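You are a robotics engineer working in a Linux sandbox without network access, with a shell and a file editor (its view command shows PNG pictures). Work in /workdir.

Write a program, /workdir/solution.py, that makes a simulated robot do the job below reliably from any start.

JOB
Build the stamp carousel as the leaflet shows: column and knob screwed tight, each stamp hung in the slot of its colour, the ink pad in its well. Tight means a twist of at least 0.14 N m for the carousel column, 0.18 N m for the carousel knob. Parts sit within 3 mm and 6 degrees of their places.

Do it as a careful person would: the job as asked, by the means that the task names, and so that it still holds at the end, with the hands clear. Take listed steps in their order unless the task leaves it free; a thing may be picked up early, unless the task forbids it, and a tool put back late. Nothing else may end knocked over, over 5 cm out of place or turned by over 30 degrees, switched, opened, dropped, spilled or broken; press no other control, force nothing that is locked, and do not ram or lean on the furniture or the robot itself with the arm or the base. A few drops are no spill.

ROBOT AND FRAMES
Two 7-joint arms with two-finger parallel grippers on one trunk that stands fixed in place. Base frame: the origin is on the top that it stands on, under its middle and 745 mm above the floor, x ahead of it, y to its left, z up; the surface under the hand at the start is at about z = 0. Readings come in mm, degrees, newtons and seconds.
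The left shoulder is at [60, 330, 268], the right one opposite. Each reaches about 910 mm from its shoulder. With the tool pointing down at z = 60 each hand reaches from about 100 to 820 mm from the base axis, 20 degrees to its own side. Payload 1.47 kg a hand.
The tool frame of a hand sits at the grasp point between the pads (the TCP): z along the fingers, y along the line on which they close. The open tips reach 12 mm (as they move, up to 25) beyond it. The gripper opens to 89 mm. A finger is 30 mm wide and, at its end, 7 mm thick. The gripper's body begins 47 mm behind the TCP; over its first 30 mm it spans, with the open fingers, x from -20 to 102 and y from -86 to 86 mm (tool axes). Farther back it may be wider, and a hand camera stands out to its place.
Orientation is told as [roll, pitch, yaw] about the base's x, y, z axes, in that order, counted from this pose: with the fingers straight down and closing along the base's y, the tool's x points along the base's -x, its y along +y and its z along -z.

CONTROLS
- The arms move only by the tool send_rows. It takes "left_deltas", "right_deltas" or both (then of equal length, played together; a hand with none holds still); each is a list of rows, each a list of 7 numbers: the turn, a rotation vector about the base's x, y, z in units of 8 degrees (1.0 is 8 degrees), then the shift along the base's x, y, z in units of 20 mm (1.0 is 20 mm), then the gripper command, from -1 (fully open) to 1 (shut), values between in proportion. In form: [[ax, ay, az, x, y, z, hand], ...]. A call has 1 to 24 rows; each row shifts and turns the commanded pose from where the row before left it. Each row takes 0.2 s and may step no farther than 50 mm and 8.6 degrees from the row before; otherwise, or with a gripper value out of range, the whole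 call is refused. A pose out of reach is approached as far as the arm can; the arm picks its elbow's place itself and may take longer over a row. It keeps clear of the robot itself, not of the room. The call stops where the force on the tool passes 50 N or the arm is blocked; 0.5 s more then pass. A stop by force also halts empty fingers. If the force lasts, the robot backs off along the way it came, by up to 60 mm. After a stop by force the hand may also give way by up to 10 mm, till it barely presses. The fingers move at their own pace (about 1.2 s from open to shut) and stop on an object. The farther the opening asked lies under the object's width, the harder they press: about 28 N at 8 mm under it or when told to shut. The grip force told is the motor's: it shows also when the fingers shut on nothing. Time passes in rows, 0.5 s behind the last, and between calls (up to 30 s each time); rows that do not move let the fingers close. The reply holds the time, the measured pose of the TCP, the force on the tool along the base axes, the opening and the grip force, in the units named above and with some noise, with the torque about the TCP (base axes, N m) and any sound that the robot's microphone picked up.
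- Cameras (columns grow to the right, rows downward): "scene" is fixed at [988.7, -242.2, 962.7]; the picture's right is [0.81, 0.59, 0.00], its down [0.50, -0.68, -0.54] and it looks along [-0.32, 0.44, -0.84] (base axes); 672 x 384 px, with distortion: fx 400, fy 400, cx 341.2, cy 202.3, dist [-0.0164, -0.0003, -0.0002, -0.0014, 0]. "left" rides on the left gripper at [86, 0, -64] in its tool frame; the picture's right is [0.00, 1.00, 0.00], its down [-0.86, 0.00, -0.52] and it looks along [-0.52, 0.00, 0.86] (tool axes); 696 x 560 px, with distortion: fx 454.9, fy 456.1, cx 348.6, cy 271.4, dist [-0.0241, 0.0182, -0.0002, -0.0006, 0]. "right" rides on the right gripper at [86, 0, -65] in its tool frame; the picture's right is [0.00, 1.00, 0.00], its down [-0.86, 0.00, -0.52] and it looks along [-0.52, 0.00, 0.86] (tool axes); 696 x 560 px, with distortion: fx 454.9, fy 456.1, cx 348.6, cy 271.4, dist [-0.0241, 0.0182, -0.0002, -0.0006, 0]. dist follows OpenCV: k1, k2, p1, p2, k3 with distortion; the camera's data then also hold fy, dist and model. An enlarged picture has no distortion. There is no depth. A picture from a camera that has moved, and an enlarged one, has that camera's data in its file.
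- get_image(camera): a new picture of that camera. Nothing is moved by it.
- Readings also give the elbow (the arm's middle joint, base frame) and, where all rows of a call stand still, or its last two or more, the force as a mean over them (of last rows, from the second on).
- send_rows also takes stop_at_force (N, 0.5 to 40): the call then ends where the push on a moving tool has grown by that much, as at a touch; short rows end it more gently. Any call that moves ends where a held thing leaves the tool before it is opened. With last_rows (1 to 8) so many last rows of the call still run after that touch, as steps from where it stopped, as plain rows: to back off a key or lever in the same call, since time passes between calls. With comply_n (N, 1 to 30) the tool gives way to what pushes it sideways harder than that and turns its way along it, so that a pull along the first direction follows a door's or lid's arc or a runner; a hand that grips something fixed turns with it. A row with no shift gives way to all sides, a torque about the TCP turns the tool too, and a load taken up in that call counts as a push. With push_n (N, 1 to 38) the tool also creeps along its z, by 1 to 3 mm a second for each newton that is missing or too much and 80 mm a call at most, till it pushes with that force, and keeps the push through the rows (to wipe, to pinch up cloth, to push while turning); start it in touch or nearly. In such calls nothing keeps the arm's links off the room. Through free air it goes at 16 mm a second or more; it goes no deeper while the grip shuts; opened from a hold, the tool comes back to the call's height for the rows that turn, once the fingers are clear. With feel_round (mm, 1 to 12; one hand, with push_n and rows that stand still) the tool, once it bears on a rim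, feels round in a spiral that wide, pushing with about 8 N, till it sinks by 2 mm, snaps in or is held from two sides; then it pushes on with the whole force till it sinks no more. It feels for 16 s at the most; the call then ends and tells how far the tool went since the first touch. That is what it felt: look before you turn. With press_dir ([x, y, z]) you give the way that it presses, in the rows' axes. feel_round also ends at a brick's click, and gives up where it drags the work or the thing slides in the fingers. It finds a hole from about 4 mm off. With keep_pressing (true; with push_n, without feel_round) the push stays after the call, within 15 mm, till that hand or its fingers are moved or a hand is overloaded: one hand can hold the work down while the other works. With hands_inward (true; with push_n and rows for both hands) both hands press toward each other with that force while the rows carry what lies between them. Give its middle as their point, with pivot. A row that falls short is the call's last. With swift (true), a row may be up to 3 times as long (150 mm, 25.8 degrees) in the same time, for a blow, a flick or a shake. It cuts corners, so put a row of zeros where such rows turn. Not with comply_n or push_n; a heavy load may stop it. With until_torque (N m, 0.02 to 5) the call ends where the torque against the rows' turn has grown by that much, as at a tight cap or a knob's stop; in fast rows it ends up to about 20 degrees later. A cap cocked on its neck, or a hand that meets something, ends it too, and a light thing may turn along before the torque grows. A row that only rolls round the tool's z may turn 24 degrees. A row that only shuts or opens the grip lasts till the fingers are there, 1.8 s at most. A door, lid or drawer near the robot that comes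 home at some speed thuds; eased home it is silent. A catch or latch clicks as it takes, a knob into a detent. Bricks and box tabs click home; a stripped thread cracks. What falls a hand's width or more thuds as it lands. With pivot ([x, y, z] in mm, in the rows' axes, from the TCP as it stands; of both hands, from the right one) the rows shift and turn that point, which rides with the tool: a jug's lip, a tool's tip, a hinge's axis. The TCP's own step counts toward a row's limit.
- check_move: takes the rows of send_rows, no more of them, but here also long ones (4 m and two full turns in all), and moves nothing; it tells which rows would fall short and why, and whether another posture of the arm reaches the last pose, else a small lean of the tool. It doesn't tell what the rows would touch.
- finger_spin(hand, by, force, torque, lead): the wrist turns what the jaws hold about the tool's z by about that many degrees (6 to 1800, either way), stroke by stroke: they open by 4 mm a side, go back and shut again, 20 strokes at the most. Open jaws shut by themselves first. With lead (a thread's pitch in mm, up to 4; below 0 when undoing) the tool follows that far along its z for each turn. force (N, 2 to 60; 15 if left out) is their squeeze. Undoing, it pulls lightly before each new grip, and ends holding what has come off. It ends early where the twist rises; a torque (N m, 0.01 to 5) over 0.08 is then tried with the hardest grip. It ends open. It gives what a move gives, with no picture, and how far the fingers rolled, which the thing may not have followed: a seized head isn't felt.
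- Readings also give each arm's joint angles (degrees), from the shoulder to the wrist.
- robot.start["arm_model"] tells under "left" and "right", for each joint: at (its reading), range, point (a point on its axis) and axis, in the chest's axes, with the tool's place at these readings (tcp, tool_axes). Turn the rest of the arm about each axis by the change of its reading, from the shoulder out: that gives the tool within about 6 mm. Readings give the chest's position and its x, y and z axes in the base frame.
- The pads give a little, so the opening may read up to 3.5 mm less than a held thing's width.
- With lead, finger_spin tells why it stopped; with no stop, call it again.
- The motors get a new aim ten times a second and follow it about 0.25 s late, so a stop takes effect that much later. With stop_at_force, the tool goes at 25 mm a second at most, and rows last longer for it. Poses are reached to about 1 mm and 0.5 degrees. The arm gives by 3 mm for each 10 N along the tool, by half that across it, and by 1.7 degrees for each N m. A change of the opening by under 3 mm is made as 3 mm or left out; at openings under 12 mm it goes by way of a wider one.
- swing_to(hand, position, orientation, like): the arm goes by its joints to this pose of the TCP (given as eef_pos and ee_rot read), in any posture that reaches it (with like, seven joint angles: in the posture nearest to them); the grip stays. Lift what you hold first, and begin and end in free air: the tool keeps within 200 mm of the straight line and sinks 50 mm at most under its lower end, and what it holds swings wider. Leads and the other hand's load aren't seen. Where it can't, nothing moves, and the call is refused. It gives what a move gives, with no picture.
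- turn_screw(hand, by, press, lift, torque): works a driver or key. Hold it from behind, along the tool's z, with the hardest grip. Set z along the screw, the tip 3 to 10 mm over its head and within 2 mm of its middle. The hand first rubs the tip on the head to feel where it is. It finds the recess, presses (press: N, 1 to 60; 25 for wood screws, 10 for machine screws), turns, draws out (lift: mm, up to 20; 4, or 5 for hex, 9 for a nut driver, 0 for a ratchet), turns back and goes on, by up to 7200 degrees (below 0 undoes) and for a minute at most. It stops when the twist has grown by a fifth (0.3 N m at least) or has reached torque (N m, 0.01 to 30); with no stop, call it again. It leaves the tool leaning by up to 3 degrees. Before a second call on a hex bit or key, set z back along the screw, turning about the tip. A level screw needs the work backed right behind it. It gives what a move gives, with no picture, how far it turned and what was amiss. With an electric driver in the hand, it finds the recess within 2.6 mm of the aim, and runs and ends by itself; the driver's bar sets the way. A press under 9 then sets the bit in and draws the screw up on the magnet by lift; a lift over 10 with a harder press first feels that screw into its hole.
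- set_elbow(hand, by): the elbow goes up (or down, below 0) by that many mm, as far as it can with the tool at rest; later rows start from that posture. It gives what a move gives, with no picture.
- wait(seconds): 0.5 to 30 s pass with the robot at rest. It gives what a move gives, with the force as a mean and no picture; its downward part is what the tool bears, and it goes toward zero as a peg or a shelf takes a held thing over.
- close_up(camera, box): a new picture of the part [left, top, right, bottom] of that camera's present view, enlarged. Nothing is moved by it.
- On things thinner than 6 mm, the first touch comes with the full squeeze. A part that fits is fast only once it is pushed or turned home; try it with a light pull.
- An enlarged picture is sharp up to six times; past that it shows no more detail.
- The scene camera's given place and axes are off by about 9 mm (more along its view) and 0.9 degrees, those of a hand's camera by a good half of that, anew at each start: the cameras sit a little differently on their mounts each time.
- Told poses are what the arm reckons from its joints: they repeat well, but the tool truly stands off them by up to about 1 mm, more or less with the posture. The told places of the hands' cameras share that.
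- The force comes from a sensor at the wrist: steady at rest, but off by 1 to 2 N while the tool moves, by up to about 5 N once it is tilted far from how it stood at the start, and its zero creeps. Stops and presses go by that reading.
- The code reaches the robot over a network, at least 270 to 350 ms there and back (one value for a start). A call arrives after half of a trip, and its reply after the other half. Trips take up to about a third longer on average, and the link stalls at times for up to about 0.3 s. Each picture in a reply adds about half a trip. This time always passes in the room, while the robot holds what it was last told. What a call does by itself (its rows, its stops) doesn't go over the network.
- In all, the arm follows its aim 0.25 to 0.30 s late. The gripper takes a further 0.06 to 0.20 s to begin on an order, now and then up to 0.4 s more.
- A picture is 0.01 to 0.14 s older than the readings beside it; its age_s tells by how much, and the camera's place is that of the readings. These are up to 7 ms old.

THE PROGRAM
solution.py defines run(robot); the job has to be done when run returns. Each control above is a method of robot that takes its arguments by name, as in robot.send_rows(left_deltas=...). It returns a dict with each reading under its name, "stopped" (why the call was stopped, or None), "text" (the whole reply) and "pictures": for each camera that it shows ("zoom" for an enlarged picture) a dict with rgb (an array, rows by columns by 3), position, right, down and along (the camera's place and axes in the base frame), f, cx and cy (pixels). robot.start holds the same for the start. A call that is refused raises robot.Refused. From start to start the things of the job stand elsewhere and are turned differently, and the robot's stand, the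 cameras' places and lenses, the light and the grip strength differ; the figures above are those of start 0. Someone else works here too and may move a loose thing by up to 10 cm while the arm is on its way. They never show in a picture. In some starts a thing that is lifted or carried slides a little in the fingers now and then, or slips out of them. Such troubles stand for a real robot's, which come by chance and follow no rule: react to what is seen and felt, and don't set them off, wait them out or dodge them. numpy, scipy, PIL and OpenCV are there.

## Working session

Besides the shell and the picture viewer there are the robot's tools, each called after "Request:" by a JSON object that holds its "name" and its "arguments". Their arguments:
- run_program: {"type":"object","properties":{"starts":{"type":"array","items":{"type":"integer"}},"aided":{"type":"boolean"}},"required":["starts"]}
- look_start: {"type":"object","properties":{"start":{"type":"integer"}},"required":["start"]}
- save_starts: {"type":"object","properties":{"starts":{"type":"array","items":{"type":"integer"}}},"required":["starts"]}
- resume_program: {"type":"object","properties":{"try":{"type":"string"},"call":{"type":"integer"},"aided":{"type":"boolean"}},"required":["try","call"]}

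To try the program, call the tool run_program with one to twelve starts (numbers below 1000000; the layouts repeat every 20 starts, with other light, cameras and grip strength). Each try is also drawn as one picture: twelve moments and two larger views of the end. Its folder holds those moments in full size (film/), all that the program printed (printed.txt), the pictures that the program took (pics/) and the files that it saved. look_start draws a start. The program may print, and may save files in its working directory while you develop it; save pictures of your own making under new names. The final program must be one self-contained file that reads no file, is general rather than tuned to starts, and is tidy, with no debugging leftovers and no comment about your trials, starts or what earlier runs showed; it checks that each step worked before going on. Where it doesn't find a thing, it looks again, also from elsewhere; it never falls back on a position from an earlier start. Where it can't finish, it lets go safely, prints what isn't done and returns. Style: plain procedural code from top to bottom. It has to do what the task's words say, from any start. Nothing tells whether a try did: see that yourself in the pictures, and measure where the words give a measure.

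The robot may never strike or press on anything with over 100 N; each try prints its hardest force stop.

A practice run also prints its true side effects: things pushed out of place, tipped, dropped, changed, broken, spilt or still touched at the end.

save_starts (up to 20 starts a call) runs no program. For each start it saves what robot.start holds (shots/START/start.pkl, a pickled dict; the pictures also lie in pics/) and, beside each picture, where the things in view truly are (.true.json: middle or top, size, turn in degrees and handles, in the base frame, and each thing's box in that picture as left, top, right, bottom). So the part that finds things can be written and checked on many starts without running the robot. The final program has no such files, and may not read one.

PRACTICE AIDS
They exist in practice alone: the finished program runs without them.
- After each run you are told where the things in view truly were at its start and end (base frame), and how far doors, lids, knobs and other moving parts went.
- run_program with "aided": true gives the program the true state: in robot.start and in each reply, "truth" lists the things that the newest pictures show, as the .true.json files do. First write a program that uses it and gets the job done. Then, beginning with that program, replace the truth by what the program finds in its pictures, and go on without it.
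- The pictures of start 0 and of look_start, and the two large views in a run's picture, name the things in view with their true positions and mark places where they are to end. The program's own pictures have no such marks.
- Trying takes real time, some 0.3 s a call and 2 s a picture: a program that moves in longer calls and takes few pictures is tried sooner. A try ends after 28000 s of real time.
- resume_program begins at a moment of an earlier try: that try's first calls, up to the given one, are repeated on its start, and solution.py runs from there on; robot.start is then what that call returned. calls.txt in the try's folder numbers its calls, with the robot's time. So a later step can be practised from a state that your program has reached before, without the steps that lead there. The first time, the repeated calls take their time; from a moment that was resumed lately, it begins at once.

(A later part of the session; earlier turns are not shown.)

```bash
cd /workdir && cat dev/p1.py dev/p2.py
```

```text
"""Builds the stamp carousel as its leaflet shows.

The left hand assembles; the right hand passes it the parts that lie beyond its reach.
Every part is found by matching a model of its shape to the hand cameras' pictures, is
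measured again in the fingers, and is checked in its place before the next step begins.
Lengths are in mm, angles in degrees, and poses in the robot's base frame.
"""
import functools

import cv2
import numpy as np
from scipy.spatial.transform import Rotation

# ---------------------------------------------------------------- the parts

# Round parts as stacked tubes (from height, to height, inner radius, outer radius).
TUBES = {
    "column": [(0, 49.6, 0, 10.8), (49.6, 102.6, 0, 5.8), (102.6, 118.6, 0, 2.8)],
    "ring": [(0, 8, 6.3, 15)],
    "wheel": [(6, 28, 6.3, 12)],
    "sleeve": [(0, 16, 6.3, 10)],
    "dish": [(0, 14, 25.8, 28.9), (0, 4, 3.35, 25.8)],
    "knob": [(0, 20, 3, 6.6), (20, 31.2, 0, 13.7)],
    "stamp": [(0, 3, 0, 13), (3, 13.3, 0, 13.9), (13.3, 38, 0, 4.5), (38, 58.6, 0, 11)],
}
COLOURS = ["yellow", "green", "teal", "blue", "purple", "pink", "red", "orange"]  # round the wheel
BASE_HALF, BASE_TOP = np.array([130.0, 85.0]), 18.0
STUD, STUD_TOP = np.array([-45.0, 0.0]), 32.0
WELL, WELL_HALF = np.array([85.0, -20.0]), np.array([26.1, 39.1])
PAD_HALF, TIN_HALF, LABEL_HALF = np.array([25.5, 38.5]), np.array([25.0, 38.0]), np.array([18.0, 30.0])
LID_RIM, PAD_TOP = 13.5, 20.0
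WHEEL_RADIUS, PLATE_TOP, HANG_RADIUS = 75.0, 6.0, 58.0
BOARD_TOP = 8.0
LEAFLET_HALF, LEAFLET_DEPTH, LEAFLET_TOP = 210.0, 193.0, (-150.0, 260.0)  # it stands as a wedge

# ---------------------------------------------------------------- the robot

UP = np.array([0.0, 0.0, 1.0])
TOOL_DOWN = np.diag([-1.0, 1.0, -1.0])
FULL_OPENING = 89.0
SHOULDER = {"left": np.array([60.0, 330.0, 268.0]), "right": np.array([60.0, -330.0, 268.0])}
ROLL_SIGN = {"left": 1.0, "right": -1.0}
UPPER_ARM, FOREARM, WRIST_OFFSET, WRIST_TO_TCP = 297.7, 351.2, 76.0, 246.5

state = {}  # the robot, its newest readings, the cameras' corrections and the jaws' commands
things = {}  # name -> what is known of that thing: kind, pos, rot


class Trouble(Exception):
    """A step did not go as meant; it is looked at again and repeated."""


# ---------------------------------------------------------------- geometry

def unit(v):
    return v / (np.linalg.norm(v, axis=-1, keepdims=True) + 1e-12)


def flat(v):
    return np.array([v[0], v[1], 0.0])


def turn(vector):
    return cv2.Rodrigues(np.radians(np.array(vector, float)))[0]


def turn_vector(rot):
    return Rotation.from_matrix(rot).as_rotvec(degrees=True)


def heading(angle):
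    return np.array([np.cos(np.radians(angle)), np.sin(np.radians(angle)), 0.0])


def bearing(v):
    return np.degrees(np.arctan2(v[1], v[0]))


def wrap(angle):
    return (angle + 180.0) % 360.0 - 180.0


def angle_between(a, b):
    return np.degrees(np.arctan2(np.linalg.norm(np.cross(a, b)), a @ b))


def swing(a, b):
    """The rotation vector of the shortest turn from direction a to direction b."""
    axis = np.cross(a, b)
    if np.linalg.norm(axis) < 1e-9:
        axis = np.cross(a, [0.6, 0.8, 0.0])
    return unit(axis) * angle_between(a, b)


def tool_rot(yaw, lean=(0.0, 0.0, 0.0)):
    return turn(lean) @ turn(UP * yaw) @ TOOL_DOWN


def yaw_and_lean(rot):
    lean = swing(-UP, rot[:, 2])
    return bearing((turn(lean).T @ rot @ TOOL_DOWN)[:, 0]), lean


def new_thing(name, pos, rot):
    return {"name": name, "kind": name.split()[-1], "pos": np.array(pos, float), "rot": np.array(rot, float)}


def on_axis(thing, height):
    return thing["pos"] + thing["rot"][:, 2] * height


def moved(thing, by=(0.0, 0.0, 0.0), turned=(0.0, 0.0, 0.0), about=0.0):
    return dict(thing, pos=about + turn(turned) @ (thing["pos"] - about) + by, rot=turn(turned) @ thing["rot"])


def relative(thing, pos, rot):
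    """The thing as seen from a frame, such as the tool's."""
    return dict(thing, pos=rot.T @ (thing["pos"] - pos), rot=rot.T @ thing["rot"])


def in_room(thing, pos, rot):
    return dict(thing, pos=pos + rot @ thing["pos"], rot=rot @ thing["rot"])


def tilt_of(thing):
    return angle_between(thing["rot"][:, 2], UP)


def tip_length(opening):
    """How far the fingertips stand beyond the TCP at this opening."""
    return 25.0 - 13.0 * (max(opening - 15.0, 0.0) / 74.0) ** 2.5


def rectangle(middle, half):
    return middle + half * np.array([[-1, -1], [1, -1], [1, 1], [-1, 1]])


def prism(corners, low, high):
    return np.array([[x, y, z] for z in (low, high) for x, y in corners], float)


@functools.cache
def pieces(kind):
    """The corners of the convex pieces that make up a thing, in its own frame."""
    circle = np.array([heading(angle)[:2] for angle in range(0, 360, 15)])
    if kind == "base":
        return [prism(rectangle(0, BASE_HALF), 0, BASE_TOP), prism(STUD + 4 * circle, BASE_TOP, STUD_TOP)]
    if kind == "pad":
        return [prism(rectangle(0, PAD_HALF), 0, PAD_TOP)]
    if kind == "leaflet":
        profile = np.vstack([np.linspace(corner, LEAFLET_TOP, 30) for corner in ((0, 0), (-LEAFLET_DEPTH, 0))])
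        return [np.array([[x, y, z] for x, z in profile for y in np.linspace(-LEAFLET_HALF, LEAFLET_HALF, 36)])]
    plate = [prism(WHEEL_RADIUS * circle, 0, PLATE_TOP)] if kind == "wheel" else []
    return plate + [prism(outer * circle, low, high) for low, high, _, outer in TUBES[kind]]


def corners_of(thing):
    return thing["pos"] + np.vstack(pieces(thing["kind"])) @ thing["rot"].T


def middle_of(thing):
    corners = corners_of(thing)
    return (corners.min(0) + corners.max(0)) / 2


def lowest(thing):
    return corners_of(thing)[:, 2].min()


def hand_boxes(opening):
    """The hand as boxes in the tool frame, fingers first: their middles and half sizes."""
    tip, face = tip_length(opening), opening / 2
    finger = [(-15.5, 15.5, face, face + 7, tip - 9, tip), (-15.5, 15.5, face, face + 14, -49, tip - 9),
              (-13, 13, face, face + 30, -60, tip - 40), (-8, 8, face, face + 51, -85, tip - 55)]
    bounds = finger + [(x0, x1, -y1, -y0, z0, z1) for x0, x1, y0, y1, z0, z1 in finger]
    bounds += [(-22, 28, -52, 52, -80, -47), (-57, 40, -53, 53, -180, -80),
               (20, 109, -15, 15, -130, -66), (-48, 48, -48, 48, -292, -180)]
    bounds = np.array(bounds, float).reshape(-1, 3, 2)
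    return bounds.mean(2), np.ptp(bounds, axis=2) / 2


def posture(hand, pos, rot):
    """Estimates the arm's posture at this pose, elbow up; None if it is out of reach."""
    along = rot[:, 2]
    out = unit(flat(pos - SHOULDER[hand]))
    for _ in range(5):
        out = unit(out - (out @ along) * along)
        wrist = pos - WRIST_TO_TCP * along - WRIST_OFFSET * out
        line = wrist - SHOULDER[hand]
        span = np.clip(np.linalg.norm(line), 150.0, UPPER_ARM + FOREARM - 0.1)
        rise = np.arcsin(unit(line)[2]) + np.arccos(
            (UPPER_ARM ** 2 + span ** 2 - FOREARM ** 2) / (2 * UPPER_ARM * span))
        ahead = unit(flat(line))
        elbow = SHOULDER[hand] + UPPER_ARM * (np.cos(rise) * ahead + np.sin(rise) * UP)
        out = forearm = turn(np.cross(UP, ahead) * 12.75) @ unit(wrist - elbow)
    if span > UPPER_ARM + FOREARM - 14.0:
        return None
    return {"elbow": elbow, "wrist": wrist, "bearing": bearing(ahead),
            "stoop": 79.8 - np.degrees(rise), "bend": angle_between(forearm, along),
            "roll": np.degrees(np.arctan2(forearm @ rot[:, 1], forearm @ rot[:, 0]))}


# ---------------------------------------------------------------- moving

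def order(name, **arguments):
    try:
        reply = getattr(state["robot"], name)(**arguments)
    except state["robot"].Refused as refusal:
        raise Trouble(f"the robot refused: {refusal}") from None
    if "left_eef_pos" in reply:
        state["readings"] = reply
    return reply


def reading(hand, name):
    return np.array(state["readings"][f"{hand}_{name}"], float)[()]


def tool_pose(hand):
    rot = Rotation.from_euler("xyz", reading(hand, "ee_rot"), degrees=True).as_matrix()
    return reading(hand, "eef_pos"), rot @ TOOL_DOWN


def send(hand, steps, **options):
    """Plays (turn, shift) steps, and returns the last reply; a stop ends them."""
    grip = float(np.clip(1.0 - 2.0 * state["jaws"][hand] / FULL_OPENING, -1.0, 1.0))
    rows = [[*(np.array(t) / 8.0).tolist(), *(np.array(s) / 20.0).tolist(), grip] for t, s in steps]
    for first in range(0, len(rows), 24):
        reply = order("send_rows", **{f"{hand}_deltas": rows[first:first + 24]}, **options)
        if reply["stopped"]:
            break
    return reply


def stand_still(hand, rows, **options):
    return send(hand, [(np.zeros(3), np.zeros(3))] * rows, **options)


def shift(hand, vector, step=20.0, **options):
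    count = max(1, int(np.ceil(np.linalg.norm(vector) / step)))
    return send(hand, [(np.zeros(3), np.array(vector) / count)] * count, **options)


def follow(hand, poses):
    """Takes the tool through these poses, one a row."""
    track = [tool_pose(hand), *poses]
    reply = send(hand, [(turn_vector(rot @ last_rot.T), pos - last)
                        for (last, last_rot), (pos, rot) in zip(track, track[1:])])
    (here, here_rot), (pos, rot) = tool_pose(hand), poses[-1]
    if len(poses) > 6: note("  at", hand, pos, yaw_and_lean(rot), "err", here - pos, "j", reading(hand, "joint angles"), "est", [(posture(hand, pos, rot) or {}).get(k) for k in ("stoop", "bend", "roll")])  #DBG
    if reply["stopped"]:
        raise Trouble(reply["stopped"])
    if np.linalg.norm(here - pos) > 6.0 or np.linalg.norm(turn_vector(here_rot @ rot.T)) > 3.0:
        raise Trouble(f"the {hand} arm fell short")


def move(hand, pos, rot, step=20.0):
    """Goes straight to a pose nearby."""
    start, start_rot = tool_pose(hand)
    sweep = turn_vector(rot @ start_rot.T)
    count = 1 + int(max(np.linalg.norm(pos - start) / step, np.linalg.norm(sweep) / 6.0))
    follow(hand, [(start + share * (pos - start), turn(share * sweep) @ start_rot)
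                  for share in np.linspace(0, 1, count + 1)[1:]])


def turn_about(hand, point, angle):
    """Turns the tool about the plumb line through a point."""
    pos, rot = tool_pose(hand)
    turns = [turn(UP * part) for part in np.linspace(0, angle, 2 + int(abs(angle) / 4.0))[1:]]
    follow(hand, [(point + part @ (pos - point), part @ rot) for part in turns] + 2 * [
        (point + turns[-1] @ (pos - point), turns[-1] @ rot)])


def feel_along(hand, vector, force=4.0, step=2.5, enough=0.0):
    """Moves by a vector until the tool touches something; returns how far it stopped short.

    A touch counts if it comes twice at the same place, or no more than enough before the end.
    """
    goal, way, left = tool_pose(hand)[0] + vector, unit(vector), np.linalg.norm(vector)
    for attempt in range(5):
        stopped = shift(hand, way * left, step, stop_at_force=force)["stopped"]
        before, left = left, (goal - tool_pose(hand)[0]) @ way
        if not stopped:
            return 0.0
        if left < max(enough, 0.5) or (attempt and before - left < 1.5):
            break
    return max(left, 0.1)


def set_jaws(hand, opening):
    """Asks for this opening, and returns the one that the fingers came to."""
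    state["jaws"][hand] = opening
    stand_still(hand, 1)
    return reading(hand, "opening")


def raise_elbow(hand):
    """A high elbow keeps the upper arm off the leaflet and the wrist within its range."""
    arm = posture(hand, *tool_pose(hand))
    if not arm or reading(hand, "elbow")[2] < arm["elbow"][2] - 7.0:
        order("set_elbow", hand=hand, by=120)


# ---------------------------------------------------------------- pictures

CAMERA_ON_TOOL = np.array([86.0, 0.0, -64.0])
WOOD = np.array([150.0, 120.0, 80.0])  # pictures are balanced so that the table shows this colour
GRADES = 32.0  # to spare memory they are kept as whole numbers, with this many steps to a grey level


def make_view(hand, picture):
    """A picture without distortion, with what is needed to project into it."""
    lens = np.array([[picture["f"], 0.0, picture["cx"]],
                     [0.0, picture.get("fy", picture["f"]), picture["cy"]], [0.0, 0.0, 1.0]])
    rgb = picture["rgb"].astype(np.float32)
    if picture.get("dist") is not None:
        maps = cv2.initUndistortRectifyMap(lens, np.array(picture["dist"], float), None, lens,
                                           rgb.shape[1::-1], cv2.CV_32FC1)
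        rgb = cv2.remap(rgb, *maps, cv2.INTER_LINEAR, borderMode=cv2.BORDER_REPLICATE)
        state["lens"] = lens, rgb.shape[1::-1]
    if hand not in state["gain"]:
        state["gain"][hand] = white_balance(rgb)
    return {"hand": hand, "rgb": (rgb * state["gain"][hand] * GRADES + 0.5).astype(np.uint16), "lens": lens,
            "place": np.array(picture["position"], float),
            "axes": np.array([picture["right"], picture["down"], picture["along"]], float),
            "tool": tool_pose(hand), "opening": reading(hand, "opening")}


def white_balance(rgb):
    """The gains that give the wood, which fills most of the picture, its usual colour."""
    pixels = cv2.blur(rgb[:rgb.shape[0] * 3 // 5], (5, 5))[::4, ::4].reshape(-1, 3) + 1.0
    pixels = pixels[pixels.sum(1) > np.percentile(pixels.sum(1), 55)]
    return (WOOD / np.median(pixels, axis=0)).astype(np.float32)


def camera_of(view):
    """The camera's place and axes, corrected for how it sits on its mount."""
    mount = state["mount"][view["hand"]]
    return view["place"] + mount[:3] @ view["axes"], turn(mount[3:]).T @ view["axes"]


def project(view, points):
    place, axes = camera_of(view)
    seen = (points - place) @ axes.T @ view["lens"].T
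    return seen[..., :2] / np.maximum(seen[..., 2:], 1.0)


def sight_line(view, pixel):
    place, axes = camera_of(view)
    return place, unit(np.linalg.solve(view["lens"], [*pixel, 1.0]) @ axes)


def point_at_height(view, pixel, height):
    place, direction = sight_line(view, pixel)
    return place + direction * (height - place[2]) / min(direction[2], -0.05)


def pixel_size(view, point):
    place, axes = camera_of(view)
    return max((point - place) @ axes[2], 20.0) / view["lens"][0, 0]


def in_picture(view, pixels, margin=3.0):
    return ((pixels >= margin) & (pixels < np.array(view["rgb"].shape[1::-1]) - 1 - margin)).all(-1)


def look(hand, point=None, half=None):
    """Takes a picture with the hand's camera, enlarged round a point if one is given."""
    if point is not None:
        pos, rot = tool_pose(hand)
        lens, size = state["lens"]
        now = {"hand": hand, "lens": lens, "place": pos + rot @ CAMERA_ON_TOOL,
               "axes": np.array([[0, 1, 0], [-0.8556, 0, -0.5176], [-0.5176, 0, 0.8556]]) @ rot.T}
        radius = np.clip(half / pixel_size(now, point), 47.0, None)
        if radius < 0.45 * size[1]:
            middle = np.clip(project(now, point), radius, np.array(size) - radius)
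            box = [int(v) for v in (*(middle - radius), *(middle + radius))]
            return make_view(hand, order("close_up", camera=hand, box=box)["pictures"]["zoom"])
    return make_view(hand, order("get_image", camera=hand)["pictures"][hand])


# ---------------------------------------------------------------- the parts' edges

def polygon_edges(corners, height, spacing, eye=None):
    """Points and directions along a level polygon; with an eye, only on its sides that face away."""
    points, directions = [np.zeros((0, 3))], [np.zeros((0, 3))]
    for a, b in zip(corners, np.roll(corners, -1, axis=0)):
        side = flat(b - a)
        if eye is None or np.cross(side, flat(eye[:2] - a))[2] > 0:
            count = max(2, int(np.linalg.norm(side) / spacing))
            points.append([*a, height] + np.linspace(0, 1, count + 2)[1:-1, None] * side)
            directions.append(np.tile(unit(side), (count, 1)))
    return np.vstack(points), np.vstack(directions)


def tube_edges(tubes, eye, spacing):
    """Points and directions along the rims and the side outlines of stacked tubes."""
    points, directions = [], []
    rims = {(z, r) for low, high, inner, outer in tubes for z in (low, high) for r in (inner, outer)}
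    for height, radius in sorted(rims):
        if radius > 0:
            angles = np.linspace(0, 2 * np.pi, max(16, int(6.3 * radius / spacing)), endpoint=False)
            x, y = np.cos(angles), np.sin(angles)
            points.append(np.array([radius * x, radius * y, np.full(len(x), height)]).T)
            directions.append(np.array([-y, x, 0 * x]).T)
    steep = np.hypot(*eye[:2]) / np.linalg.norm(eye)
    for low, high, _, radius in tubes:
        heights = np.linspace(low, high, max(2, int(steep * (high - low) / spacing)) + 2)[1:-1]
        spread = np.degrees(np.arccos(min(radius / (np.hypot(*eye[:2]) + 1e-6), 1.0)))
        for side in (-spread, spread):
            points.append(radius * heading(bearing(eye) + side) + heights[:, None] * UP)
            directions.append(np.tile(UP, (len(heights), 1)))
    return np.vstack(points), np.vstack(directions)


def wheel_patch(slot):
    corners = np.array([[19.8, -6.7], [44.4, -15.3], [44.4, 15.3], [19.8, 6.7]])
    return corners @ turn(UP * 45.0 * slot)[:2, :2].T


def hidden_by(thing, points, eye):
    """Which points a part hides from the eye."""
    start = (points - thing["pos"]) @ thing["rot"]
    ray = unit(eye - points) @ thing["rot"]
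    hidden = np.zeros(len(points), bool)
    reach = np.r_[np.arange(0.5, 6.0, 0.7), np.arange(6.0, 60.0, 2.0), np.arange(60.0, 170.0, 4.0)]
    x, y, height = start.T[..., None] + ray.T[..., None] * reach
    radius = np.sqrt(x * x + y * y)
    if thing["kind"] == "pad":
        return ((np.abs(x) < TIN_HALF[0]) & (np.abs(y) < TIN_HALF[1])
                & (height > 1.0) & (height < PAD_TOP - 1.0)).any(1)
    plate = [(0, PLATE_TOP, 6.3, WHEEL_RADIUS)] if thing["kind"] == "wheel" else []
    for low, high, inner, outer in TUBES.get(thing["kind"], []) + plate:
        hidden |= ((height > low + 0.03) & (height < high - 0.03)
                   & (radius >= inner * 1.003) & (radius < outer - 0.03)).any(1)
    return hidden


def hidden_by_fingers(view, points):
    pos, rot = view["tool"]
    ends = (points - pos) @ rot
    rays = CAMERA_ON_TOOL - ends
    shares = np.clip((np.linspace(-16.5, 16.5, 8) - ends[:, :1]) / np.maximum(rays[:, :1], 1.0), 0.0, 1.0)
    samples = ends[:, None] + rays[:, None] * shares[..., None]
    return ((np.abs(samples[..., 0]) < 17.0) & (samples[..., 2] < tip_length(view["opening"]) + 1.5)
            & (np.abs(np.abs(samples[..., 1]) - view["opening"] / 2 - 20.0) < 20.0)).any(1)


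def visible_edges(thing, view, spacing, blockers=()):
    """Points on the thing's edges that the view should show, and their directions, in its frame."""
    place = camera_of(view)[0]
    eye = (place - thing["pos"]) @ thing["rot"]
    if thing["kind"] == "base":
        edges = [polygon_edges(rectangle(0, BASE_HALF), BASE_TOP, 4 * spacing, eye),
                 polygon_edges(rectangle(WELL, WELL_HALF), BASE_TOP, 4 * spacing)]
    elif thing["kind"] == "pad":
        edges = [polygon_edges(rectangle(0, LABEL_HALF), PAD_TOP, 2 * spacing),
                 polygon_edges(rectangle(0, PAD_HALF), PAD_TOP - 1.0, 2 * spacing, eye if eye[2] > PAD_TOP else None),
                 polygon_edges(rectangle(0, PAD_HALF), LID_RIM, 3 * spacing),
                 polygon_edges(rectangle(0, TIN_HALF), 1.0, 3 * spacing)]
        if 45.0 < tilt_of(thing) < 135.0:
            edges += [(np.linspace([*corner, 2.0], [*corner, PAD_TOP - 2.0], 6), np.tile(UP, (6, 1)))
                      for corner in rectangle(0, TIN_HALF)]
    elif thing["kind"] == "leaflet":
        corner, slope = np.array([0.0, LEAFLET_HALF, 0.0]), np.insert(LEAFLET_TOP, 1, 0.0)
        edges = [(np.linspace(start, start + side, 40), np.tile(unit(side), (40, 1)))
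                 for start, side in ((-corner, 2 * corner), (-corner, slope), (corner, slope))]
    else:
        edges = [tube_edges(TUBES[thing["kind"]], eye, spacing)]
    if thing["kind"] == "wheel":
        edges += [polygon_edges(wheel_patch(slot), PLATE_TOP, 3 * spacing) for slot in range(8)]
    own_points, directions = (np.vstack(part) for part in zip(*edges))
    points = thing["pos"] + own_points @ thing["rot"].T
    hidden = hidden_by_fingers(view, points) | ~in_picture(view, project(view, points))
    for blocker in (thing, *blockers):
        hidden |= hidden_by(blocker, points, place)
    return own_points[~hidden], directions[~hidden]


def edge_normals(view, points, directions):
    pixels = project(view, points)
    along = unit(project(view, points + 0.1 * directions) - pixels)
    return pixels, along[:, ::-1] * [-1.0, 1.0]


# ---------------------------------------------------------------- fitting a model to pictures

def nearest_edges(view, pixels, normals, reach):
    """How far along its normal each pixel has an edge (pixels), and how clear that is (0 to 1)."""
    step = 0.5 if reach <= 5 else 1.0 if reach <= 14 else 2.0
    if step not in view:
        view[step] = cv2.GaussianBlur(view["rgb"], (0, 0), 0.4 + step)
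    offsets = step * np.arange(-int(reach / step) - 3, int(reach / step) + 4)
    profile = 0.0
    for side in (-3 * step, 0.0, 3 * step):
        grid = (pixels + side * normals[:, ::-1] * [1, -1])[:, None] + offsets[:, None] * normals[:, None]
        profile = profile + cv2.remap(view[step], grid.astype(np.float32), None, cv2.INTER_LINEAR,
                                      borderMode=cv2.BORDER_REPLICATE) / (3.0 * GRADES)
    slope = np.linalg.norm(profile[:, 4:] - profile[:, :-4], axis=2)
    slope /= 0.5 + profile[:, 2:-2].mean(2) / 200.0
    offsets = offsets[2:-2]
    left, middle, right = slope[:, :-2], slope[:, 1:-1], slope[:, 2:]
    merit = np.sqrt(middle) * ((middle >= left) & (middle > right))
    best = np.argmax(merit * np.exp(-(offsets[1:-1] / reach) ** 2), axis=1)
    a, b, c, merit = (v[np.arange(len(best)), best] for v in (left, middle, right, merit))
    fine = np.clip(0.5 * (a - c) / np.minimum(a - 2 * b + c, -1e-6), -0.5, 0.5)
    return offsets[1:-1][best] + fine * step, np.clip((merit ** 2 - 4.0) / 12.0, 0.0, 1.0)


def edge_pulls(thing, view, edges, reach):
    """For each edge point: how the poses of thing and camera move it, its miss, weight and match."""
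    size = pixel_size(view, thing["pos"])
    levers, directions = (part @ thing["rot"].T for part in edges)
    pixels, normals = edge_normals(view, thing["pos"] + levers, directions)
    span = max(reach / size, 1.5)
    miss, clear = nearest_edges(view, pixels, normals, span)
    place, axes = camera_of(view)
    seen = (thing["pos"] + levers - place) @ axes.T
    pull = np.column_stack([normals, -(normals * seen[:, :2]).sum(1) / seen[:, 2]]) * view["lens"][0, 0] / seen[:, 2:]
    return (np.hstack([pull @ axes, np.radians(np.cross(levers, pull @ axes))]),
            -np.hstack([pull, np.radians(np.cross(seen, pull))]), miss,
            clear / (1.0 + (miss / (0.4 * span)) ** 2) / (1.0 + 0.3 * span) ** 2,
            (clear > 0.2) & (np.abs(miss) < max(1.0, 0.5 / size)))


def fit(thing, views, reaches, pos_spread, rot_spread, frame=np.eye(3), blockers=(), calibrate=None):
    """Moves the model onto the edges in the views; returns it with the share of edges that match.

    The edges are sought ever nearer (reaches, mm). The spreads tell how far the thing may lie
    from the given pose, along the axes of frame. With calibrate, that hand's camera is fitted too.
    """
    first = thing
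    prior = np.r_[np.ones(3) * pos_spread, np.ones(3) * rot_spread, 6.0, 6.0, 12.0, 0.7, 0.7, 0.7] ** -2
    for reach in reaches:
        outlines = [(view, visible_edges(thing, view, 1.3, blockers)) for view in views]
        outlines = [(view, edges) for view, edges in outlines if len(edges[0]) >= 5]
        if not outlines:
            return thing, 0.0
        for _ in range(4):
            by_thing, by_camera, misses, weights, matched = map(np.concatenate, zip(
                *(edge_pulls(thing, view, edges, reach) for view, edges in outlines)))
            rows = np.hstack([by_thing[:, :3] @ frame, by_thing[:, 3:] @ frame, by_camera * bool(calibrate)])
            away = np.concatenate([(thing["pos"] - first["pos"]) @ frame,
                                   turn_vector(thing["rot"] @ first["rot"].T) @ frame,
                                   state["mount"].get(calibrate, np.zeros(6))])
            change = np.linalg.solve(rows.T * weights @ rows + np.diag(prior), rows.T * weights @ misses - prior * away)
            thing = moved(thing, frame @ change[:3], frame @ change[3:6], about=thing["pos"])
            if calibrate:
                state["mount"][calibrate] = state["mount"][calibrate] + change[6:]
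            if np.abs(change).max() < 0.05 * reach:
                break
    return thing, float(matched.mean())
```

```bash
cd /workdir && cat dev/p3.py dev/p4.py
```

```text
# ---------------------------------------------------------------- colours

# Hue from, hue to, least and greatest saturation, least and greatest brightness.
SHADES = {
    "red": (-10, 11, 0.58, 1, 50, 999), "orange": (12, 31, 0.72, 1, 70, 999),
    "yellow": (37, 58, 0.72, 1, 70, 999), "green": (100, 150, 0.42, 1, 35, 999),
    "teal": (158, 198, 0.47, 1, 35, 999), "blue": (206, 248, 0.42, 1, 20, 999),
    "purple": (252, 298, 0.38, 1, 35, 999), "pink": (318, 356, 0.28, 0.7, 75, 999),
    "brass": (20, 54, 0.7, 1, 45, 999), "steel": (0, 360, 0, 0.26, 70, 999),
    "wood": (16, 42, 0.3, 0.85, 40, 999), "slate": (44, 260, 0, 0.42, 10, 85),
    "cream": (22, 52, 0.12, 0.5, 55, 999), "paper": (0, 360, 0, 0.32, 90, 999),
}
# What a thing is first seen by: a shade, where that is on it, its least and greatest length, and least width.
MARKS = {
    "base": [("slate", (0, 0, BASE_TOP), 235, 330, 94)],
    "column": [("steel", (0, 0, 110), 4, 45, 1.6), ("steel", (0, 0, 49.6), 8, 30, 3.2),
               ("steel", (0, 0, 51), 80, 135, 8), ("steel", (0, 0, 58), 80, 135, 8)],
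    "ring": [("brass", (0, 0, 4), 22, 48, 8.8)],
    "wheel": [("teal", (0, 33, PLATE_TOP), 18, 45, 7.2), ("pink", (-23, -23, PLATE_TOP), 18, 45, 7.2)],
    "sleeve": [("brass", (0, 0, 8), 15, 45, 6)],
    "dish": [("hole", (0, 0, 4), 3, 11, 1.2)],
    "knob": [("brass", (0, 0, 23), 20, 65, 8)],
    "stamp": [(None, (0, 0, 49), 15, 50, 6)],
    "pad": [("blue", (0, 0, PAD_TOP), 45, 95, 18), ("blue", (0, 0, 3), 70, 105, 28),
            ("blue", (-25, 0, 7), 68, 100, 8), ("blue", (-8, 0, 3), 68, 110, 18)],
}
# How things rest, as (tilt, height of what they rest on): as laid out, and after a fall.
USUAL_RESTS = {"base": [(0, 0)], "ring": [(0, 6), (0, 17)], "dish": [(0, 0), (0, 8)]}
OTHER_RESTS = {"column": [(90, 4), (90, 16)], "sleeve": [(90, 8), (0, 18)],
               "pad": [(180, 4), (90, 4), (0, 18), (180, 18)],
               "dish": [(11, 0), (0, 18), (180, 4), (180, 18), (90, 4)],
               "knob": [(180, 4), (180, 18), (70, 6), (94, 6), (0, 18)],
               "stamp": [(94, 6), (94, 18), (47, 2), (0, 18), (180, 8)]}
SURE_SCORES = {"stamp": 0.5, "column": 0.55, "knob": 0.95}  # below these, the other ways to rest are tried too
LEVELS = (0.0, BOARD_TOP, 17.3)  # what things rest on: the table, a board, the ring's supports or the base
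CLUTTER_TOP = 32.0  # the height allowed for at the edge of whatever else stands on the table
GRID = np.moveaxis(np.mgrid[220.0:830.0:2.0, -400.0:880.0:2.0], 0, -1)  # the table within reach


def shade_mask(view, shade):
    """The pixels of a shade; a hole is whatever is small and much darker than what lies round it."""
    if "shades" not in view:
        hsv = cv2.cvtColor(cv2.GaussianBlur(view["rgb"].astype(np.float32) / GRADES, (0, 0), 0.8), cv2.COLOR_RGB2HSV)
        masks = {"hole": hsv[..., 2] < 0.72 * cv2.morphologyEx(hsv[..., 2], cv2.MORPH_CLOSE, np.ones((19, 19)))}
        for name, bounds in SHADES.items():
            least, most = np.array(bounds, float).reshape(3, 2).T
            masks[name] = cv2.inRange(hsv, least, most) | cv2.inRange(hsv, least + [360, 0, 0], most + [360, 0, 0])
        view["shades"] = {name: np.packbits(mask, axis=1) for name, mask in masks.items()}
    return np.unpackbits(view["shades"][shade], axis=1, count=view["rgb"].shape[1])


def painted_parts(thing, view):
    """The thing's parts of a sure shade, as (shade, convex pieces)."""
    kind = thing["kind"]
    if kind == "base":
        return [("slate", [prism(rectangle(0, BASE_HALF), 0, BASE_TOP)])]
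    if kind == "pad":
        label, tin = prism(rectangle(0, LABEL_HALF), PAD_TOP, PAD_TOP), prism(rectangle(0, TIN_HALF), 0, LID_RIM)
        return [("blue", [label if unit(view["place"] - thing["pos"]) @ thing["rot"][:, 2] > 0.45 else tin])]
    if kind == "wheel":
        return [(colour, [prism(wheel_patch(slot), PLATE_TOP, PLATE_TOP)]) for slot, colour in enumerate(COLOURS)]
    if kind == "stamp":
        return [(thing["name"].split()[0], pieces(kind)[-1:])]
    return [({"column": "steel", "dish": "cream"}.get(kind, "brass"), pieces(kind))]


def silhouette(view, thing, convex_pieces):
    mask = np.zeros(view["rgb"].shape[:2], np.uint8)
    place, axes = camera_of(view)
    for corners in convex_pieces:
        corners = thing["pos"] + corners @ thing["rot"].T
        corners = corners[(corners - place) @ axes[2] > 15.0]
        if len(corners):
            cv2.fillConvexPoly(mask, cv2.convexHull((project(view, corners) * 4).astype(np.int32)), 1, shift=2)
    return mask


def grown(mask, pixels):
    return cv2.dilate(mask, np.ones((2 * int(pixels) + 1,) * 2, np.uint8))


def colour_match(thing, view):
    """How well the thing's painted parts fill patches of their shade (1 at best)."""
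    scores = []
    for shade, convex_pieces in painted_parts(thing, view):
        inside = silhouette(view, thing, convex_pieces)
        left, top, width, height = cv2.boundingRect(inside)
        rim = int(4.0 / pixel_size(view, thing["pos"])) + 1
        box = np.s_[max(top - rim, 0):top + height + rim, max(left - rim, 0):left + width + rim]
        inside, seen = inside[box], shade_mask(view, shade)[box]
        around = grown(inside, rim) - inside
        if shade == "steel" and tilt_of(thing) < 45.0:  # upright steel mirrors the table
            scores.append(0.75 - 0.75 * (seen & around).sum() / (1.0 + around.sum()))
        else:
            scores.append((inside & seen).sum() / (1.0 + inside.sum() + (seen & around).sum()))
    return float(np.mean(scores))


# ---------------------------------------------------------------- finding things

def from_above(view, image, height):
    """The image as it falls on the table's grid at this height."""
    pixels = project(view, np.dstack([GRID, np.full(GRID.shape[:2], height)]))
    return cv2.remap(image, pixels.astype(np.float32), None, cv2.INTER_LINEAR)


def covered(view, names):
    """The pixels that the fingers and the named things take up."""
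    pos, rot = view["tool"]
    mask = silhouette(view, {"pos": pos, "rot": rot},
                      [prism(rectangle(middle[:2], half[:2]), middle[2] - half[2], middle[2] + half[2])
                       for middle, half in zip(*hand_boxes(view["opening"]))][:8])
    for name in names:
        mask |= silhouette(view, things[name], pieces(things[name]["kind"]))
    return grown(mask, 3)


def sightings(view, shade, shortest, longest, narrowest, height, taken):
    """Patches of a shade and size outside the taken pixels, as (pixel, bearing of the long side)."""
    mask = cv2.morphologyEx(shade_mask(view, shade) & (1 - taken), cv2.MORPH_CLOSE, np.ones((3, 3)))
    mask = cv2.morphologyEx(mask, cv2.MORPH_OPEN, np.ones((3, 3) if longest < 200 else (9, 9)))
    found = []
    for contour in cv2.findContours(mask, cv2.RETR_EXTERNAL, cv2.CHAIN_APPROX_SIMPLE)[0]:
        outline = np.array([point_at_height(view, p[0], height)[:2] for p in cv2.convexHull(contour)])
        middle, sides, angle = cv2.minAreaRect(outline.astype(np.float32))
        if shortest <= max(sides) <= longest and min(sides) > narrowest:
            found.append((project(view, np.array([*middle, height])), angle + 90.0 * (sides[1] > sides[0])))
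    return found


def all_rests(name):
    return USUAL_RESTS.get(name, [(0, 4)]) + OTHER_RESTS.get(name.split()[-1], [])


def on_open_table(point):
    """Whether a point is on the table's grid and not behind the leaflet's lower edge."""
    if "leaflet" in things:
        ahead, across, _ = (point - things["leaflet"]["pos"]) @ things["leaflet"]["rot"]
        if ahead < -8.0 and abs(across) < LEAFLET_HALF:
            return False
    return (GRID[0, 0] < point[:2]).all() and (point[:2] < GRID[-1, -1]).all()


def guesses(name, view, rests):
    """For each patch in the view, the poses at rest in which the thing would explain it."""
    kind = name.split()[-1]
    taken = covered(view, [other for other in others_than(name) if kind != "column" or other == "leaflet"])
    for shade, mark, *size in MARKS[kind]:
        level = mark[2] if size[0] < 80 else BASE_TOP
        for pixel, angle in sightings(view, shade or name.split()[0], *size, level, taken):
            if not on_open_table(point_at_height(view, pixel, 15.0)):
                continue
            all_round = angle + np.arange(0, 360, 15)
            level_yaws = {"base": [angle, angle + 180], "pad": [angle + 90], "wheel": all_round}.get(kind, [0])
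            if name == "base" and name in things:  # a push does not turn it end for end
                level_yaws = [yaw for yaw in level_yaws if heading(yaw) @ things[name]["rot"][:, 0] >= 0.0]
            group = []
            for tilt, ground in rests:
                for yaw in all_round if tilt % 180 else level_yaws:
                    rot = turn(UP * yaw) @ turn([0, tilt, 0])
                    height = ground - lowest(new_thing(name, np.zeros(3), rot)) + (rot @ mark)[2]
                    group.append(new_thing(name, point_at_height(view, pixel, height) - rot @ mark, rot))
            if group:
                yield group


def shows(view, thing):
    """Whether the view holds the whole thing, with little in front of it."""
    corners = corners_of(thing)
    if not in_picture(view, project(view, corners)).all() or hidden_by_fingers(view, corners).mean() > 0.2:
        return False
    inside = silhouette(view, thing, pieces(thing["kind"]))
    return (inside & covered(view, others_than(thing["name"]))).sum() < 0.3 * inside.sum()


def others_than(name):
    """The things whose places are sure and that may hide this one."""
    return [other for other in things if name != "base" and other not in (name, "base", *state["doubtful"])]


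def may_lean(thing):
    return thing["kind"] in ("wheel", "dish", "pad") or 15.0 < tilt_of(thing) < 165.0


def fit_flat(thing, views, reaches, spread, **options):
    """Fits a thing that can only slide and turn on what it stands on."""
    return fit(thing, views, reaches, (spread, spread, 1e-3), (1e-3, 1e-3, spread / 4.0), **options)


def settle(thing, views, reaches, rise=4.0, lean=None):
    """Fits a thing that rests on the table or a board; returns it with a score (1 at best)."""
    lean = lean or (6.0 if may_lean(thing) else 0.4)
    if thing["kind"] == "base":  # a camera that is not yet calibrated misjudges its height and tilt
        thing, match = fit(dict(thing, pos=flat(thing["pos"])), views, (20, 12, 6, 3, 1.5), (20, 20, 12), (0.7, 0.7, 5))
        thing = new_thing("base", flat(thing["pos"]), turn(UP * bearing(thing["rot"][:, 0])))
    else:
        thing, match = fit(thing, views, reaches, (6, 6, rise), (lean, lean, 8))
    if lowest(thing) < -1.5:
        sight = middle_of(thing) - camera_of(views[0])[0]
        thing = moved(thing, -sight * lowest(thing) / sight[2])
        thing, match = fit(thing, views, reaches[-2:], (6, 6, 0.05), (lean, lean, 8))
    if thing["kind"] != "base":
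        match *= on_open_table(middle_of(thing)) * min(
            in_picture(views[0], project(views[0], corners_of(thing))).mean() / 0.75, 1.0)
    afloat = max(lowest(thing) - BASE_TOP - 3.0, 0.0)
    askew = abs(tilt_of(thing) - resting_tilt(thing))
    tint = np.mean([colour_match(thing, view) for view in views])
    return thing, match * (0.25 + tint) - 0.05 * afloat - 0.005 * askew


def by_score(result):
    return result[1]


def resting_tilt(thing):
    return min((tilt for tilt, _ in all_rests(thing["name"])), key=lambda tilt: abs(tilt - tilt_of(thing)))


def grounded(thing, view, expected):
    """The thing as it most likely rests: at its usual tilt, and moved along the line of sight onto a surface."""
    tilt, usual = tilt_of(thing), resting_tilt(thing)
    if abs(usual - tilt) < (25.0 if 60 < usual < 120 else 2.5):
        thing = moved(thing, turned=unit(np.cross(UP, thing["rot"][:, 2])) * (usual - tilt), about=middle_of(thing))
    height = (2.0 * lowest(thing) + expected) / 3.0 - 2.0 * (2.5 < tilt < 20.0)
    level = min(LEVELS, key=lambda level: abs(level - height))
    sight = middle_of(thing) - camera_of(view)[0]
    return moved(thing, sight * (level - lowest(thing)) / sight[2])


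def polish(thing, views, reaches=(3, 1.5), rise=4.0, enough=0.75):
    """Settles the thing again from nearby poses, as long as that gives a better score."""
    expected, best, last = lowest(thing), settle(thing, views, reaches, rise), -1.0
    while last + 0.03 < best[1] < enough:
        thing, last = best
        mark = thing["pos"] + thing["rot"] @ MARKS[thing["kind"]][0][1]
        sight = unit(mark - camera_of(views[0])[0])
        starts = [moved(thing, by=sight * rise * step) for step in (-2.2, -1.1, 1.1, 2.2) if rise > 1.0]
        if may_lean(thing):
            starts += [moved(thing, turned=axis * 7.0, about=mark) for axis in (*np.eye(3), *-np.eye(3))]
        best = max([best] + [settle(start, views, reaches, rise) for start in starts], key=by_score)
    if rise > 1.0:
        thing, score = settle(grounded(best[0], views[0], expected), views, reaches[-2:], 1e-3, 1e-3)
        if score > best[1] - 0.15:
            return thing, max(score, best[1])
    return best


def best_pose(name, views, rests):
    """The pose of this thing that the views bear out best, with its score."""
    rough = []
    for view in views:
        for group in guesses(name, view, rests):
            tints = [colour_match(guess, view) for guess in group]
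            group = [settle(guess, [view], (4, 2.5), 0.1) for guess, tint in zip(group, tints)
                     if tint > max(0.3, max(tints) - 0.25)]
            rough += [(*polish(thing, [view], rise=0.1, enough=0.6), view)
                      for thing, score in sorted(group, key=by_score)[-3:] if score > 0.2]
    best = (None, 0.0)
    for thing, score, view in sorted(rough, key=by_score, reverse=True)[:4]:
        if score > best[1] - 0.1:
            near = [view] + sorted((v for v in views if v is not view and shows(v, thing)),
                                   key=lambda v: pixel_size(v, thing["pos"]))[:2]
            thing, score = polish(thing, near, enough=0.9)
            astray = max(np.linalg.norm(thing["pos"] - things.get(name, thing)["pos"]) - 150.0, 0.0)
            refuted = sum(np.linalg.norm(thing["pos"] - pos) < 20.0 for pos in state["refuted"].get(name, []))
            best = max(best, (thing, score - min(astray / 2000.0, 0.1) - 0.12 * refuted), key=by_score)
    return best


def accept(thing):
    """Takes a newly found pose as true; what is built on the base goes with the base."""
    note("found", thing, against_truth(thing))  #DBG
    if thing["name"] == "base":
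        for name in state["placed"]:
            things[name] = in_room(relative(things[name], things["base"]["pos"], things["base"]["rot"]),
                                   thing["pos"], thing["rot"])
    things[thing["name"]] = thing
    state["doubtful"].discard(thing["name"])


def distrust(thing):
    """Takes note that a thing is to be sought again, and rather elsewhere than at this pose."""
    state["refuted"].setdefault(thing["name"], []).append(thing["pos"])
    state["doubtful"].add(thing["name"])


def find(names, views, least=0.4):
    """Finds these things in the views, the clearest first; returns the names of those not found."""
    found = {}
    for name in names:
        found[name] = best_pose(name, views, USUAL_RESTS.get(name, [(0, 4)]))
        if found[name][1] > SURE_SCORES.get(name.split()[-1], 0.7):
            note("score", found[name][1])  #DBG
            accept(found.pop(name)[0])
    for name in found:
        rests = OTHER_RESTS.get(name.split()[-1], [])
        thing, score = best_pose(name, views, rests)
        found[name] = max(found[name], (thing, score - 0.05), key=by_score)
    while found and max(found.values(), key=by_score)[1] > least:
        name = max(found, key=lambda name: found[name][1])
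        note("score", found[name][1])  #DBG
        accept(found.pop(name)[0])
        for other, (thing, _) in found.items():
            if thing and np.linalg.norm(middle_of(thing) - middle_of(things[name])) < 20.0:
                found[other] = best_pose(other, views, all_rests(other))
    if found: note("not found", list(found.items()))  #DBG
    return list(found)


def find_leaflet(views):
    """Finds the leaflet by its lower edge, where its paper meets the table."""
    seen, paper = 1e-3, 0.0
    for view in views:
        free = 1 - covered(view, things)
        seen = seen + from_above(view, free.astype(np.float32), 0.0)
        paper = paper + from_above(view, (free & shade_mask(view, "paper")).astype(np.float32), 0.0)
    best = (0.3, None)
    for yaw in range(-30, 31, 2):
        ahead, across = np.einsum("ij,ikl->jkl", turn(UP * yaw)[:2, :2], np.mgrid[-130:131:2, -220:221:2])
        kernel = (np.abs(ahead) < 12.0) * (np.abs(across) < LEAFLET_HALF) * -np.sign(ahead)
        answer = cv2.filter2D(paper / seen, -1, kernel / (kernel > 0).sum(), borderType=cv2.BORDER_CONSTANT)
        if answer.max() > best[0]:
            best = (answer.max(), new_thing("leaflet", [*GRID.reshape(-1, 2)[answer.argmax()], 0.0], turn(UP * yaw)))
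    if best[1]:
        things["leaflet"] = fit(best[1], views, (12, 6, 3, 1.5), (5, 15, 0.01), (0.01, 0.01, 2))[0]
        note("leaflet", best, things["leaflet"])  #DBG


# ---------------------------------------------------------------- the table's map

def map_ground(view):
    """Adds to the map where the view shows the table, where that is bare, and where it has a step."""
    free = (1 - covered(view, things)).astype(np.float32)
    level = cv2.GaussianBlur(np.log(view["rgb"].sum(2, np.float32) / GRADES + 30.0), (0, 0), 1.3)
    slope = np.hypot(cv2.Sobel(level, -1, 1, 0), cv2.Sobel(level, -1, 0, 1)) / 8.0
    wood = free * shade_mask(view, "wood")
    state["ground"] = state["ground"] + np.dstack([
        from_above(view, free, CLUTTER_TOP - 8.0), from_above(view, wood, CLUTTER_TOP - 8.0),
        from_above(view, wood, BOARD_TOP), from_above(view, wood * np.minimum(slope, 0.03), BOARD_TOP)])


def review(view):
    """Checks that the loose things in the view are where they were, and seeks those that are not."""
    for name, thing in things.items():
        if name not in ("base", "leaflet", *state["placed"]) and shows(view, thing):
            if polish(thing, [view], enough=0.4)[1] < 0.36:
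                note("doubt", thing, polish(thing, [view], enough=0.4), against_truth(thing))  #DBG
                state["doubtful"].add(name)
    find(sorted(state["doubtful"] - {"base"}), [view], least=0.5)
    map_ground(view)


# ---------------------------------------------------------------- room to move

IMPOSSIBLE = 100.0
MARGINS = (2, 5, 9, 15, 30)
CROWDING = np.array([IMPOSSIBLE, 3.0, 1.5, 0.6, 0.2])  # the cost of coming within each margin
MOST_STOOP = {"left": 57.0, "right": 66.0}  # the left upper arm has to pass over the leaflet
PARKED = {"left": np.array([500.0, 480.0, 300.0]), "right": np.array([380.0, -480.0, 300.0])}


def cells(points):
    index = np.clip(np.round((points[:, :2] - GRID[0, 0]) / 2.0), 0, np.array(GRID.shape[:2]) - 1)
    return tuple(index.astype(int).T)


def disc(radius):
    return cv2.getStructuringElement(cv2.MORPH_ELLIPSE, (2 * int(np.ceil(radius / 2.0)) + 1,) * 2)


def tops_of(some_things):
    """How high these things stand over each cell of the grid."""
    tops = np.full(GRID.shape[:2], -50.0, np.float32)
    for thing in some_things:
        for corners in pieces(thing["kind"]):
            corners = thing["pos"] + corners @ thing["rot"].T
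            outline = ((corners[:, :2] - GRID[0, 0])[:, ::-1] * 8).astype(np.int32)
            heights, layer = np.ceil(corners[:, 2]), np.full_like(tops, -50.0)
            for below, level in zip(np.unique(heights), np.unique(heights)[1:]):
                cv2.fillConvexPoly(layer, cv2.convexHull(outline[heights >= below]), float(level), shift=4)
            tops = np.maximum(tops, layer)
    return tops


def obstacles(without=()):
    """The heights of all that stands on the table, grown by each of the margins."""
    seen, bare = np.moveaxis(state["ground"], -1, 0)[:2]
    clutter = cv2.morphologyEx(((seen > 0.9) & (bare < 0.3)).astype(np.uint8), cv2.MORPH_OPEN, disc(4))
    clutter = cv2.morphologyEx(clutter, cv2.MORPH_CLOSE, disc(8))
    clutter &= tops_of(thing for name, thing in things.items() if name == "base") < 0.0
    tops = np.where(clutter, CLUTTER_TOP + 25.0 * cv2.erode(clutter, disc(40)), -50.0).astype(np.float32)
    tops = np.maximum(tops, tops_of(thing for name, thing in things.items() if name not in without))
    return np.dstack([cv2.dilate(tops, disc(margin)) + margin for margin in MARGINS])


def roughness():
    """How uneven the table looks at each cell: board edges and pegs stand out."""
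    wood, slope = np.moveaxis(state["ground"], -1, 0)[2:]
    return cv2.blur(np.where(wood > 0.9, slope / (wood + 1e-6), 0.035).astype(np.float32), (3, 3))


@functools.cache
def hand_points(opening):
    """Points on the fingers, and points just outside the rest of the hand, in the tool frame."""
    parts = [[], []]
    for index, (middle, half) in enumerate(zip(*hand_boxes(opening))):
        body = index not in (0, 1, 4, 5)
        steps = [np.linspace(-1, 1, 2 + int(2 * size / (11.0 if body else 5.5))) for size in half]
        lattice = np.stack(np.meshgrid(*steps), -1).reshape(-1, 3)
        parts[body].append(middle + lattice[np.abs(lattice).max(1) == 1.0] * (half + 3.0 * body))
    return [np.vstack(part) for part in parts]


def crowding(maps, pos, rot, opening, load=None):
    """How close the hand at this pose, and what it holds, comes to anything."""
    fingers, body = (pos + points @ rot.T for points in hand_points(round(opening)))
    points = np.vstack([fingers, body] + ([corners_of(in_room(load, pos, rot))] if load else []))
    return CROWDING @ (maps[cells(points)] > points[:, 2:]).any(0) + IMPOSSIBLE * (body[:, 2].min() < BOARD_TOP + 4.0)


def strain(hand, pos, rot, maps):
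    """How awkward a pose is for the arm."""
    arm = posture(hand, pos, rot)
    if not arm or not 18.0 < arm["bend"] < 135.0 or arm["stoop"] > MOST_STOOP[hand]:
        return IMPOSSIBLE
    forearm = np.linspace(arm["wrist"], arm["elbow"], 8)[:5]
    return (IMPOSSIBLE * (maps[cells(forearm)][:, -1] > forearm[:, 2] - 55.0).any()
            + (arm["roll"] / 140.0) ** 4 + 0.5 * max(abs(arm["roll"]) - 160.0, 0.0)
            + 0.25 * max(arm["stoop"] - 47.0, 0.0) + 0.1 * max(35.0 - arm["bend"], 0.0))


def pose_cost(hand, positions, rot, opening, maps, load=None):
    """The strain and crowding at the worst of these positions of the tool."""
    cost = max(strain(hand, pos, rot, maps) for pos in positions)
    return cost if cost >= IMPOSSIBLE else cost + max(crowding(maps, pos, rot, opening, load) for pos in positions)


def yaw_sweep(hand, pos, rot):
    """The turn about the plumb line that takes the tool to a pose within the wrist's range."""
    roll = posture(hand, pos, rot)["roll"] - ROLL_SIGN[hand] * reading(hand, "joint angles")[6]
    return roll + wrap(yaw_and_lean(rot)[0] - yaw_and_lean(tool_pose(hand)[1])[0] - roll)


def route(hand, pos, rot, via):
    """The poses on the way to a pose; the tool turns between the two via points."""
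    start, start_rot = tool_pose(hand)
    (yaw, lean), end_lean, sweep = yaw_and_lean(start_rot), yaw_and_lean(rot)[1], yaw_sweep(hand, pos, rot)
    turning = abs(sweep) + np.linalg.norm(end_lean - lean)
    corners = np.column_stack([[start, *via, pos], [0.0, 0.0, 1.0, 1.0]])
    poses = []
    for a, b in zip(corners, corners[1:]):
        count = int(np.ceil(max(np.linalg.norm((b - a)[:3]) / 38.0, (b - a)[3] * turning / 8.0)))
        for *point, share in [*np.linspace(a, b, count + 1)[1:], b][:2 * count]:
            poses.append((np.array(point), tool_rot(yaw + share * sweep, lean + share * (end_lean - lean))))
    return poses or [(pos, rot)]


def drawn_in(hand, point, height, radius):
    """The point, raised to at least this height and brought within this radius of the shoulder."""
    out = flat(point - SHOULDER[hand])
    return flat(point) - unit(out) * max(np.linalg.norm(out) - radius, 0.0) + UP * max(point[2], height)


def travel(hand, pos, rot):
    """Takes the hand to a pose by the clearest way, with the other hand out of the way."""
    other = "right" if hand == "left" else "left"
    if other in state["at work"]:
        state["at work"].discard(other)
        park(other)
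    if not posture(hand, pos, rot):
        raise Trouble(f"the {hand} arm cannot reach there")
    raise_elbow(hand)
    maps, load = obstacles(), state["held"] if state["held"] and state["held"]["hand"] == hand else None
    maps[..., -1] = np.maximum(maps[..., -1], 90.0)
    opening = max(reading(hand, "opening"), state["jaws"][hand])
    ways = {}
    for height in (0.0, 160.0, 210.0, 260.0, 310.0):
        for radius in (900.0, 620.0, 540.0):
            via = [drawn_in(hand, point, height, radius) for point in (tool_pose(hand)[0], pos)]
            key = tuple(np.round(np.concatenate(via)))
            if key not in ways:
                poses = route(hand, pos, rot, via)
                ways[key] = poses, sum(0.02 + crowding(maps, *pose, opening, load)
                                       + 5.0 * (strain(hand, *pose, maps) >= IMPOSSIBLE) for pose in poses)
    poses, cost = min(ways.values(), key=by_score)
    if cost > 4: note("  way", cost, len(poses))  #DBG
    if cost > IMPOSSIBLE + 3.0 * crowding(maps, *tool_pose(hand), opening, load):
        raise Trouble(f"the {hand} arm has no clear way")
    state["at work"].add(hand)
    follow(hand, poses)


def park(hand):
    travel(hand, PARKED[hand], tool_rot(bearing(PARKED[hand] - SHOULDER[hand]) - 180.0))
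    state["at work"].discard(hand)
```

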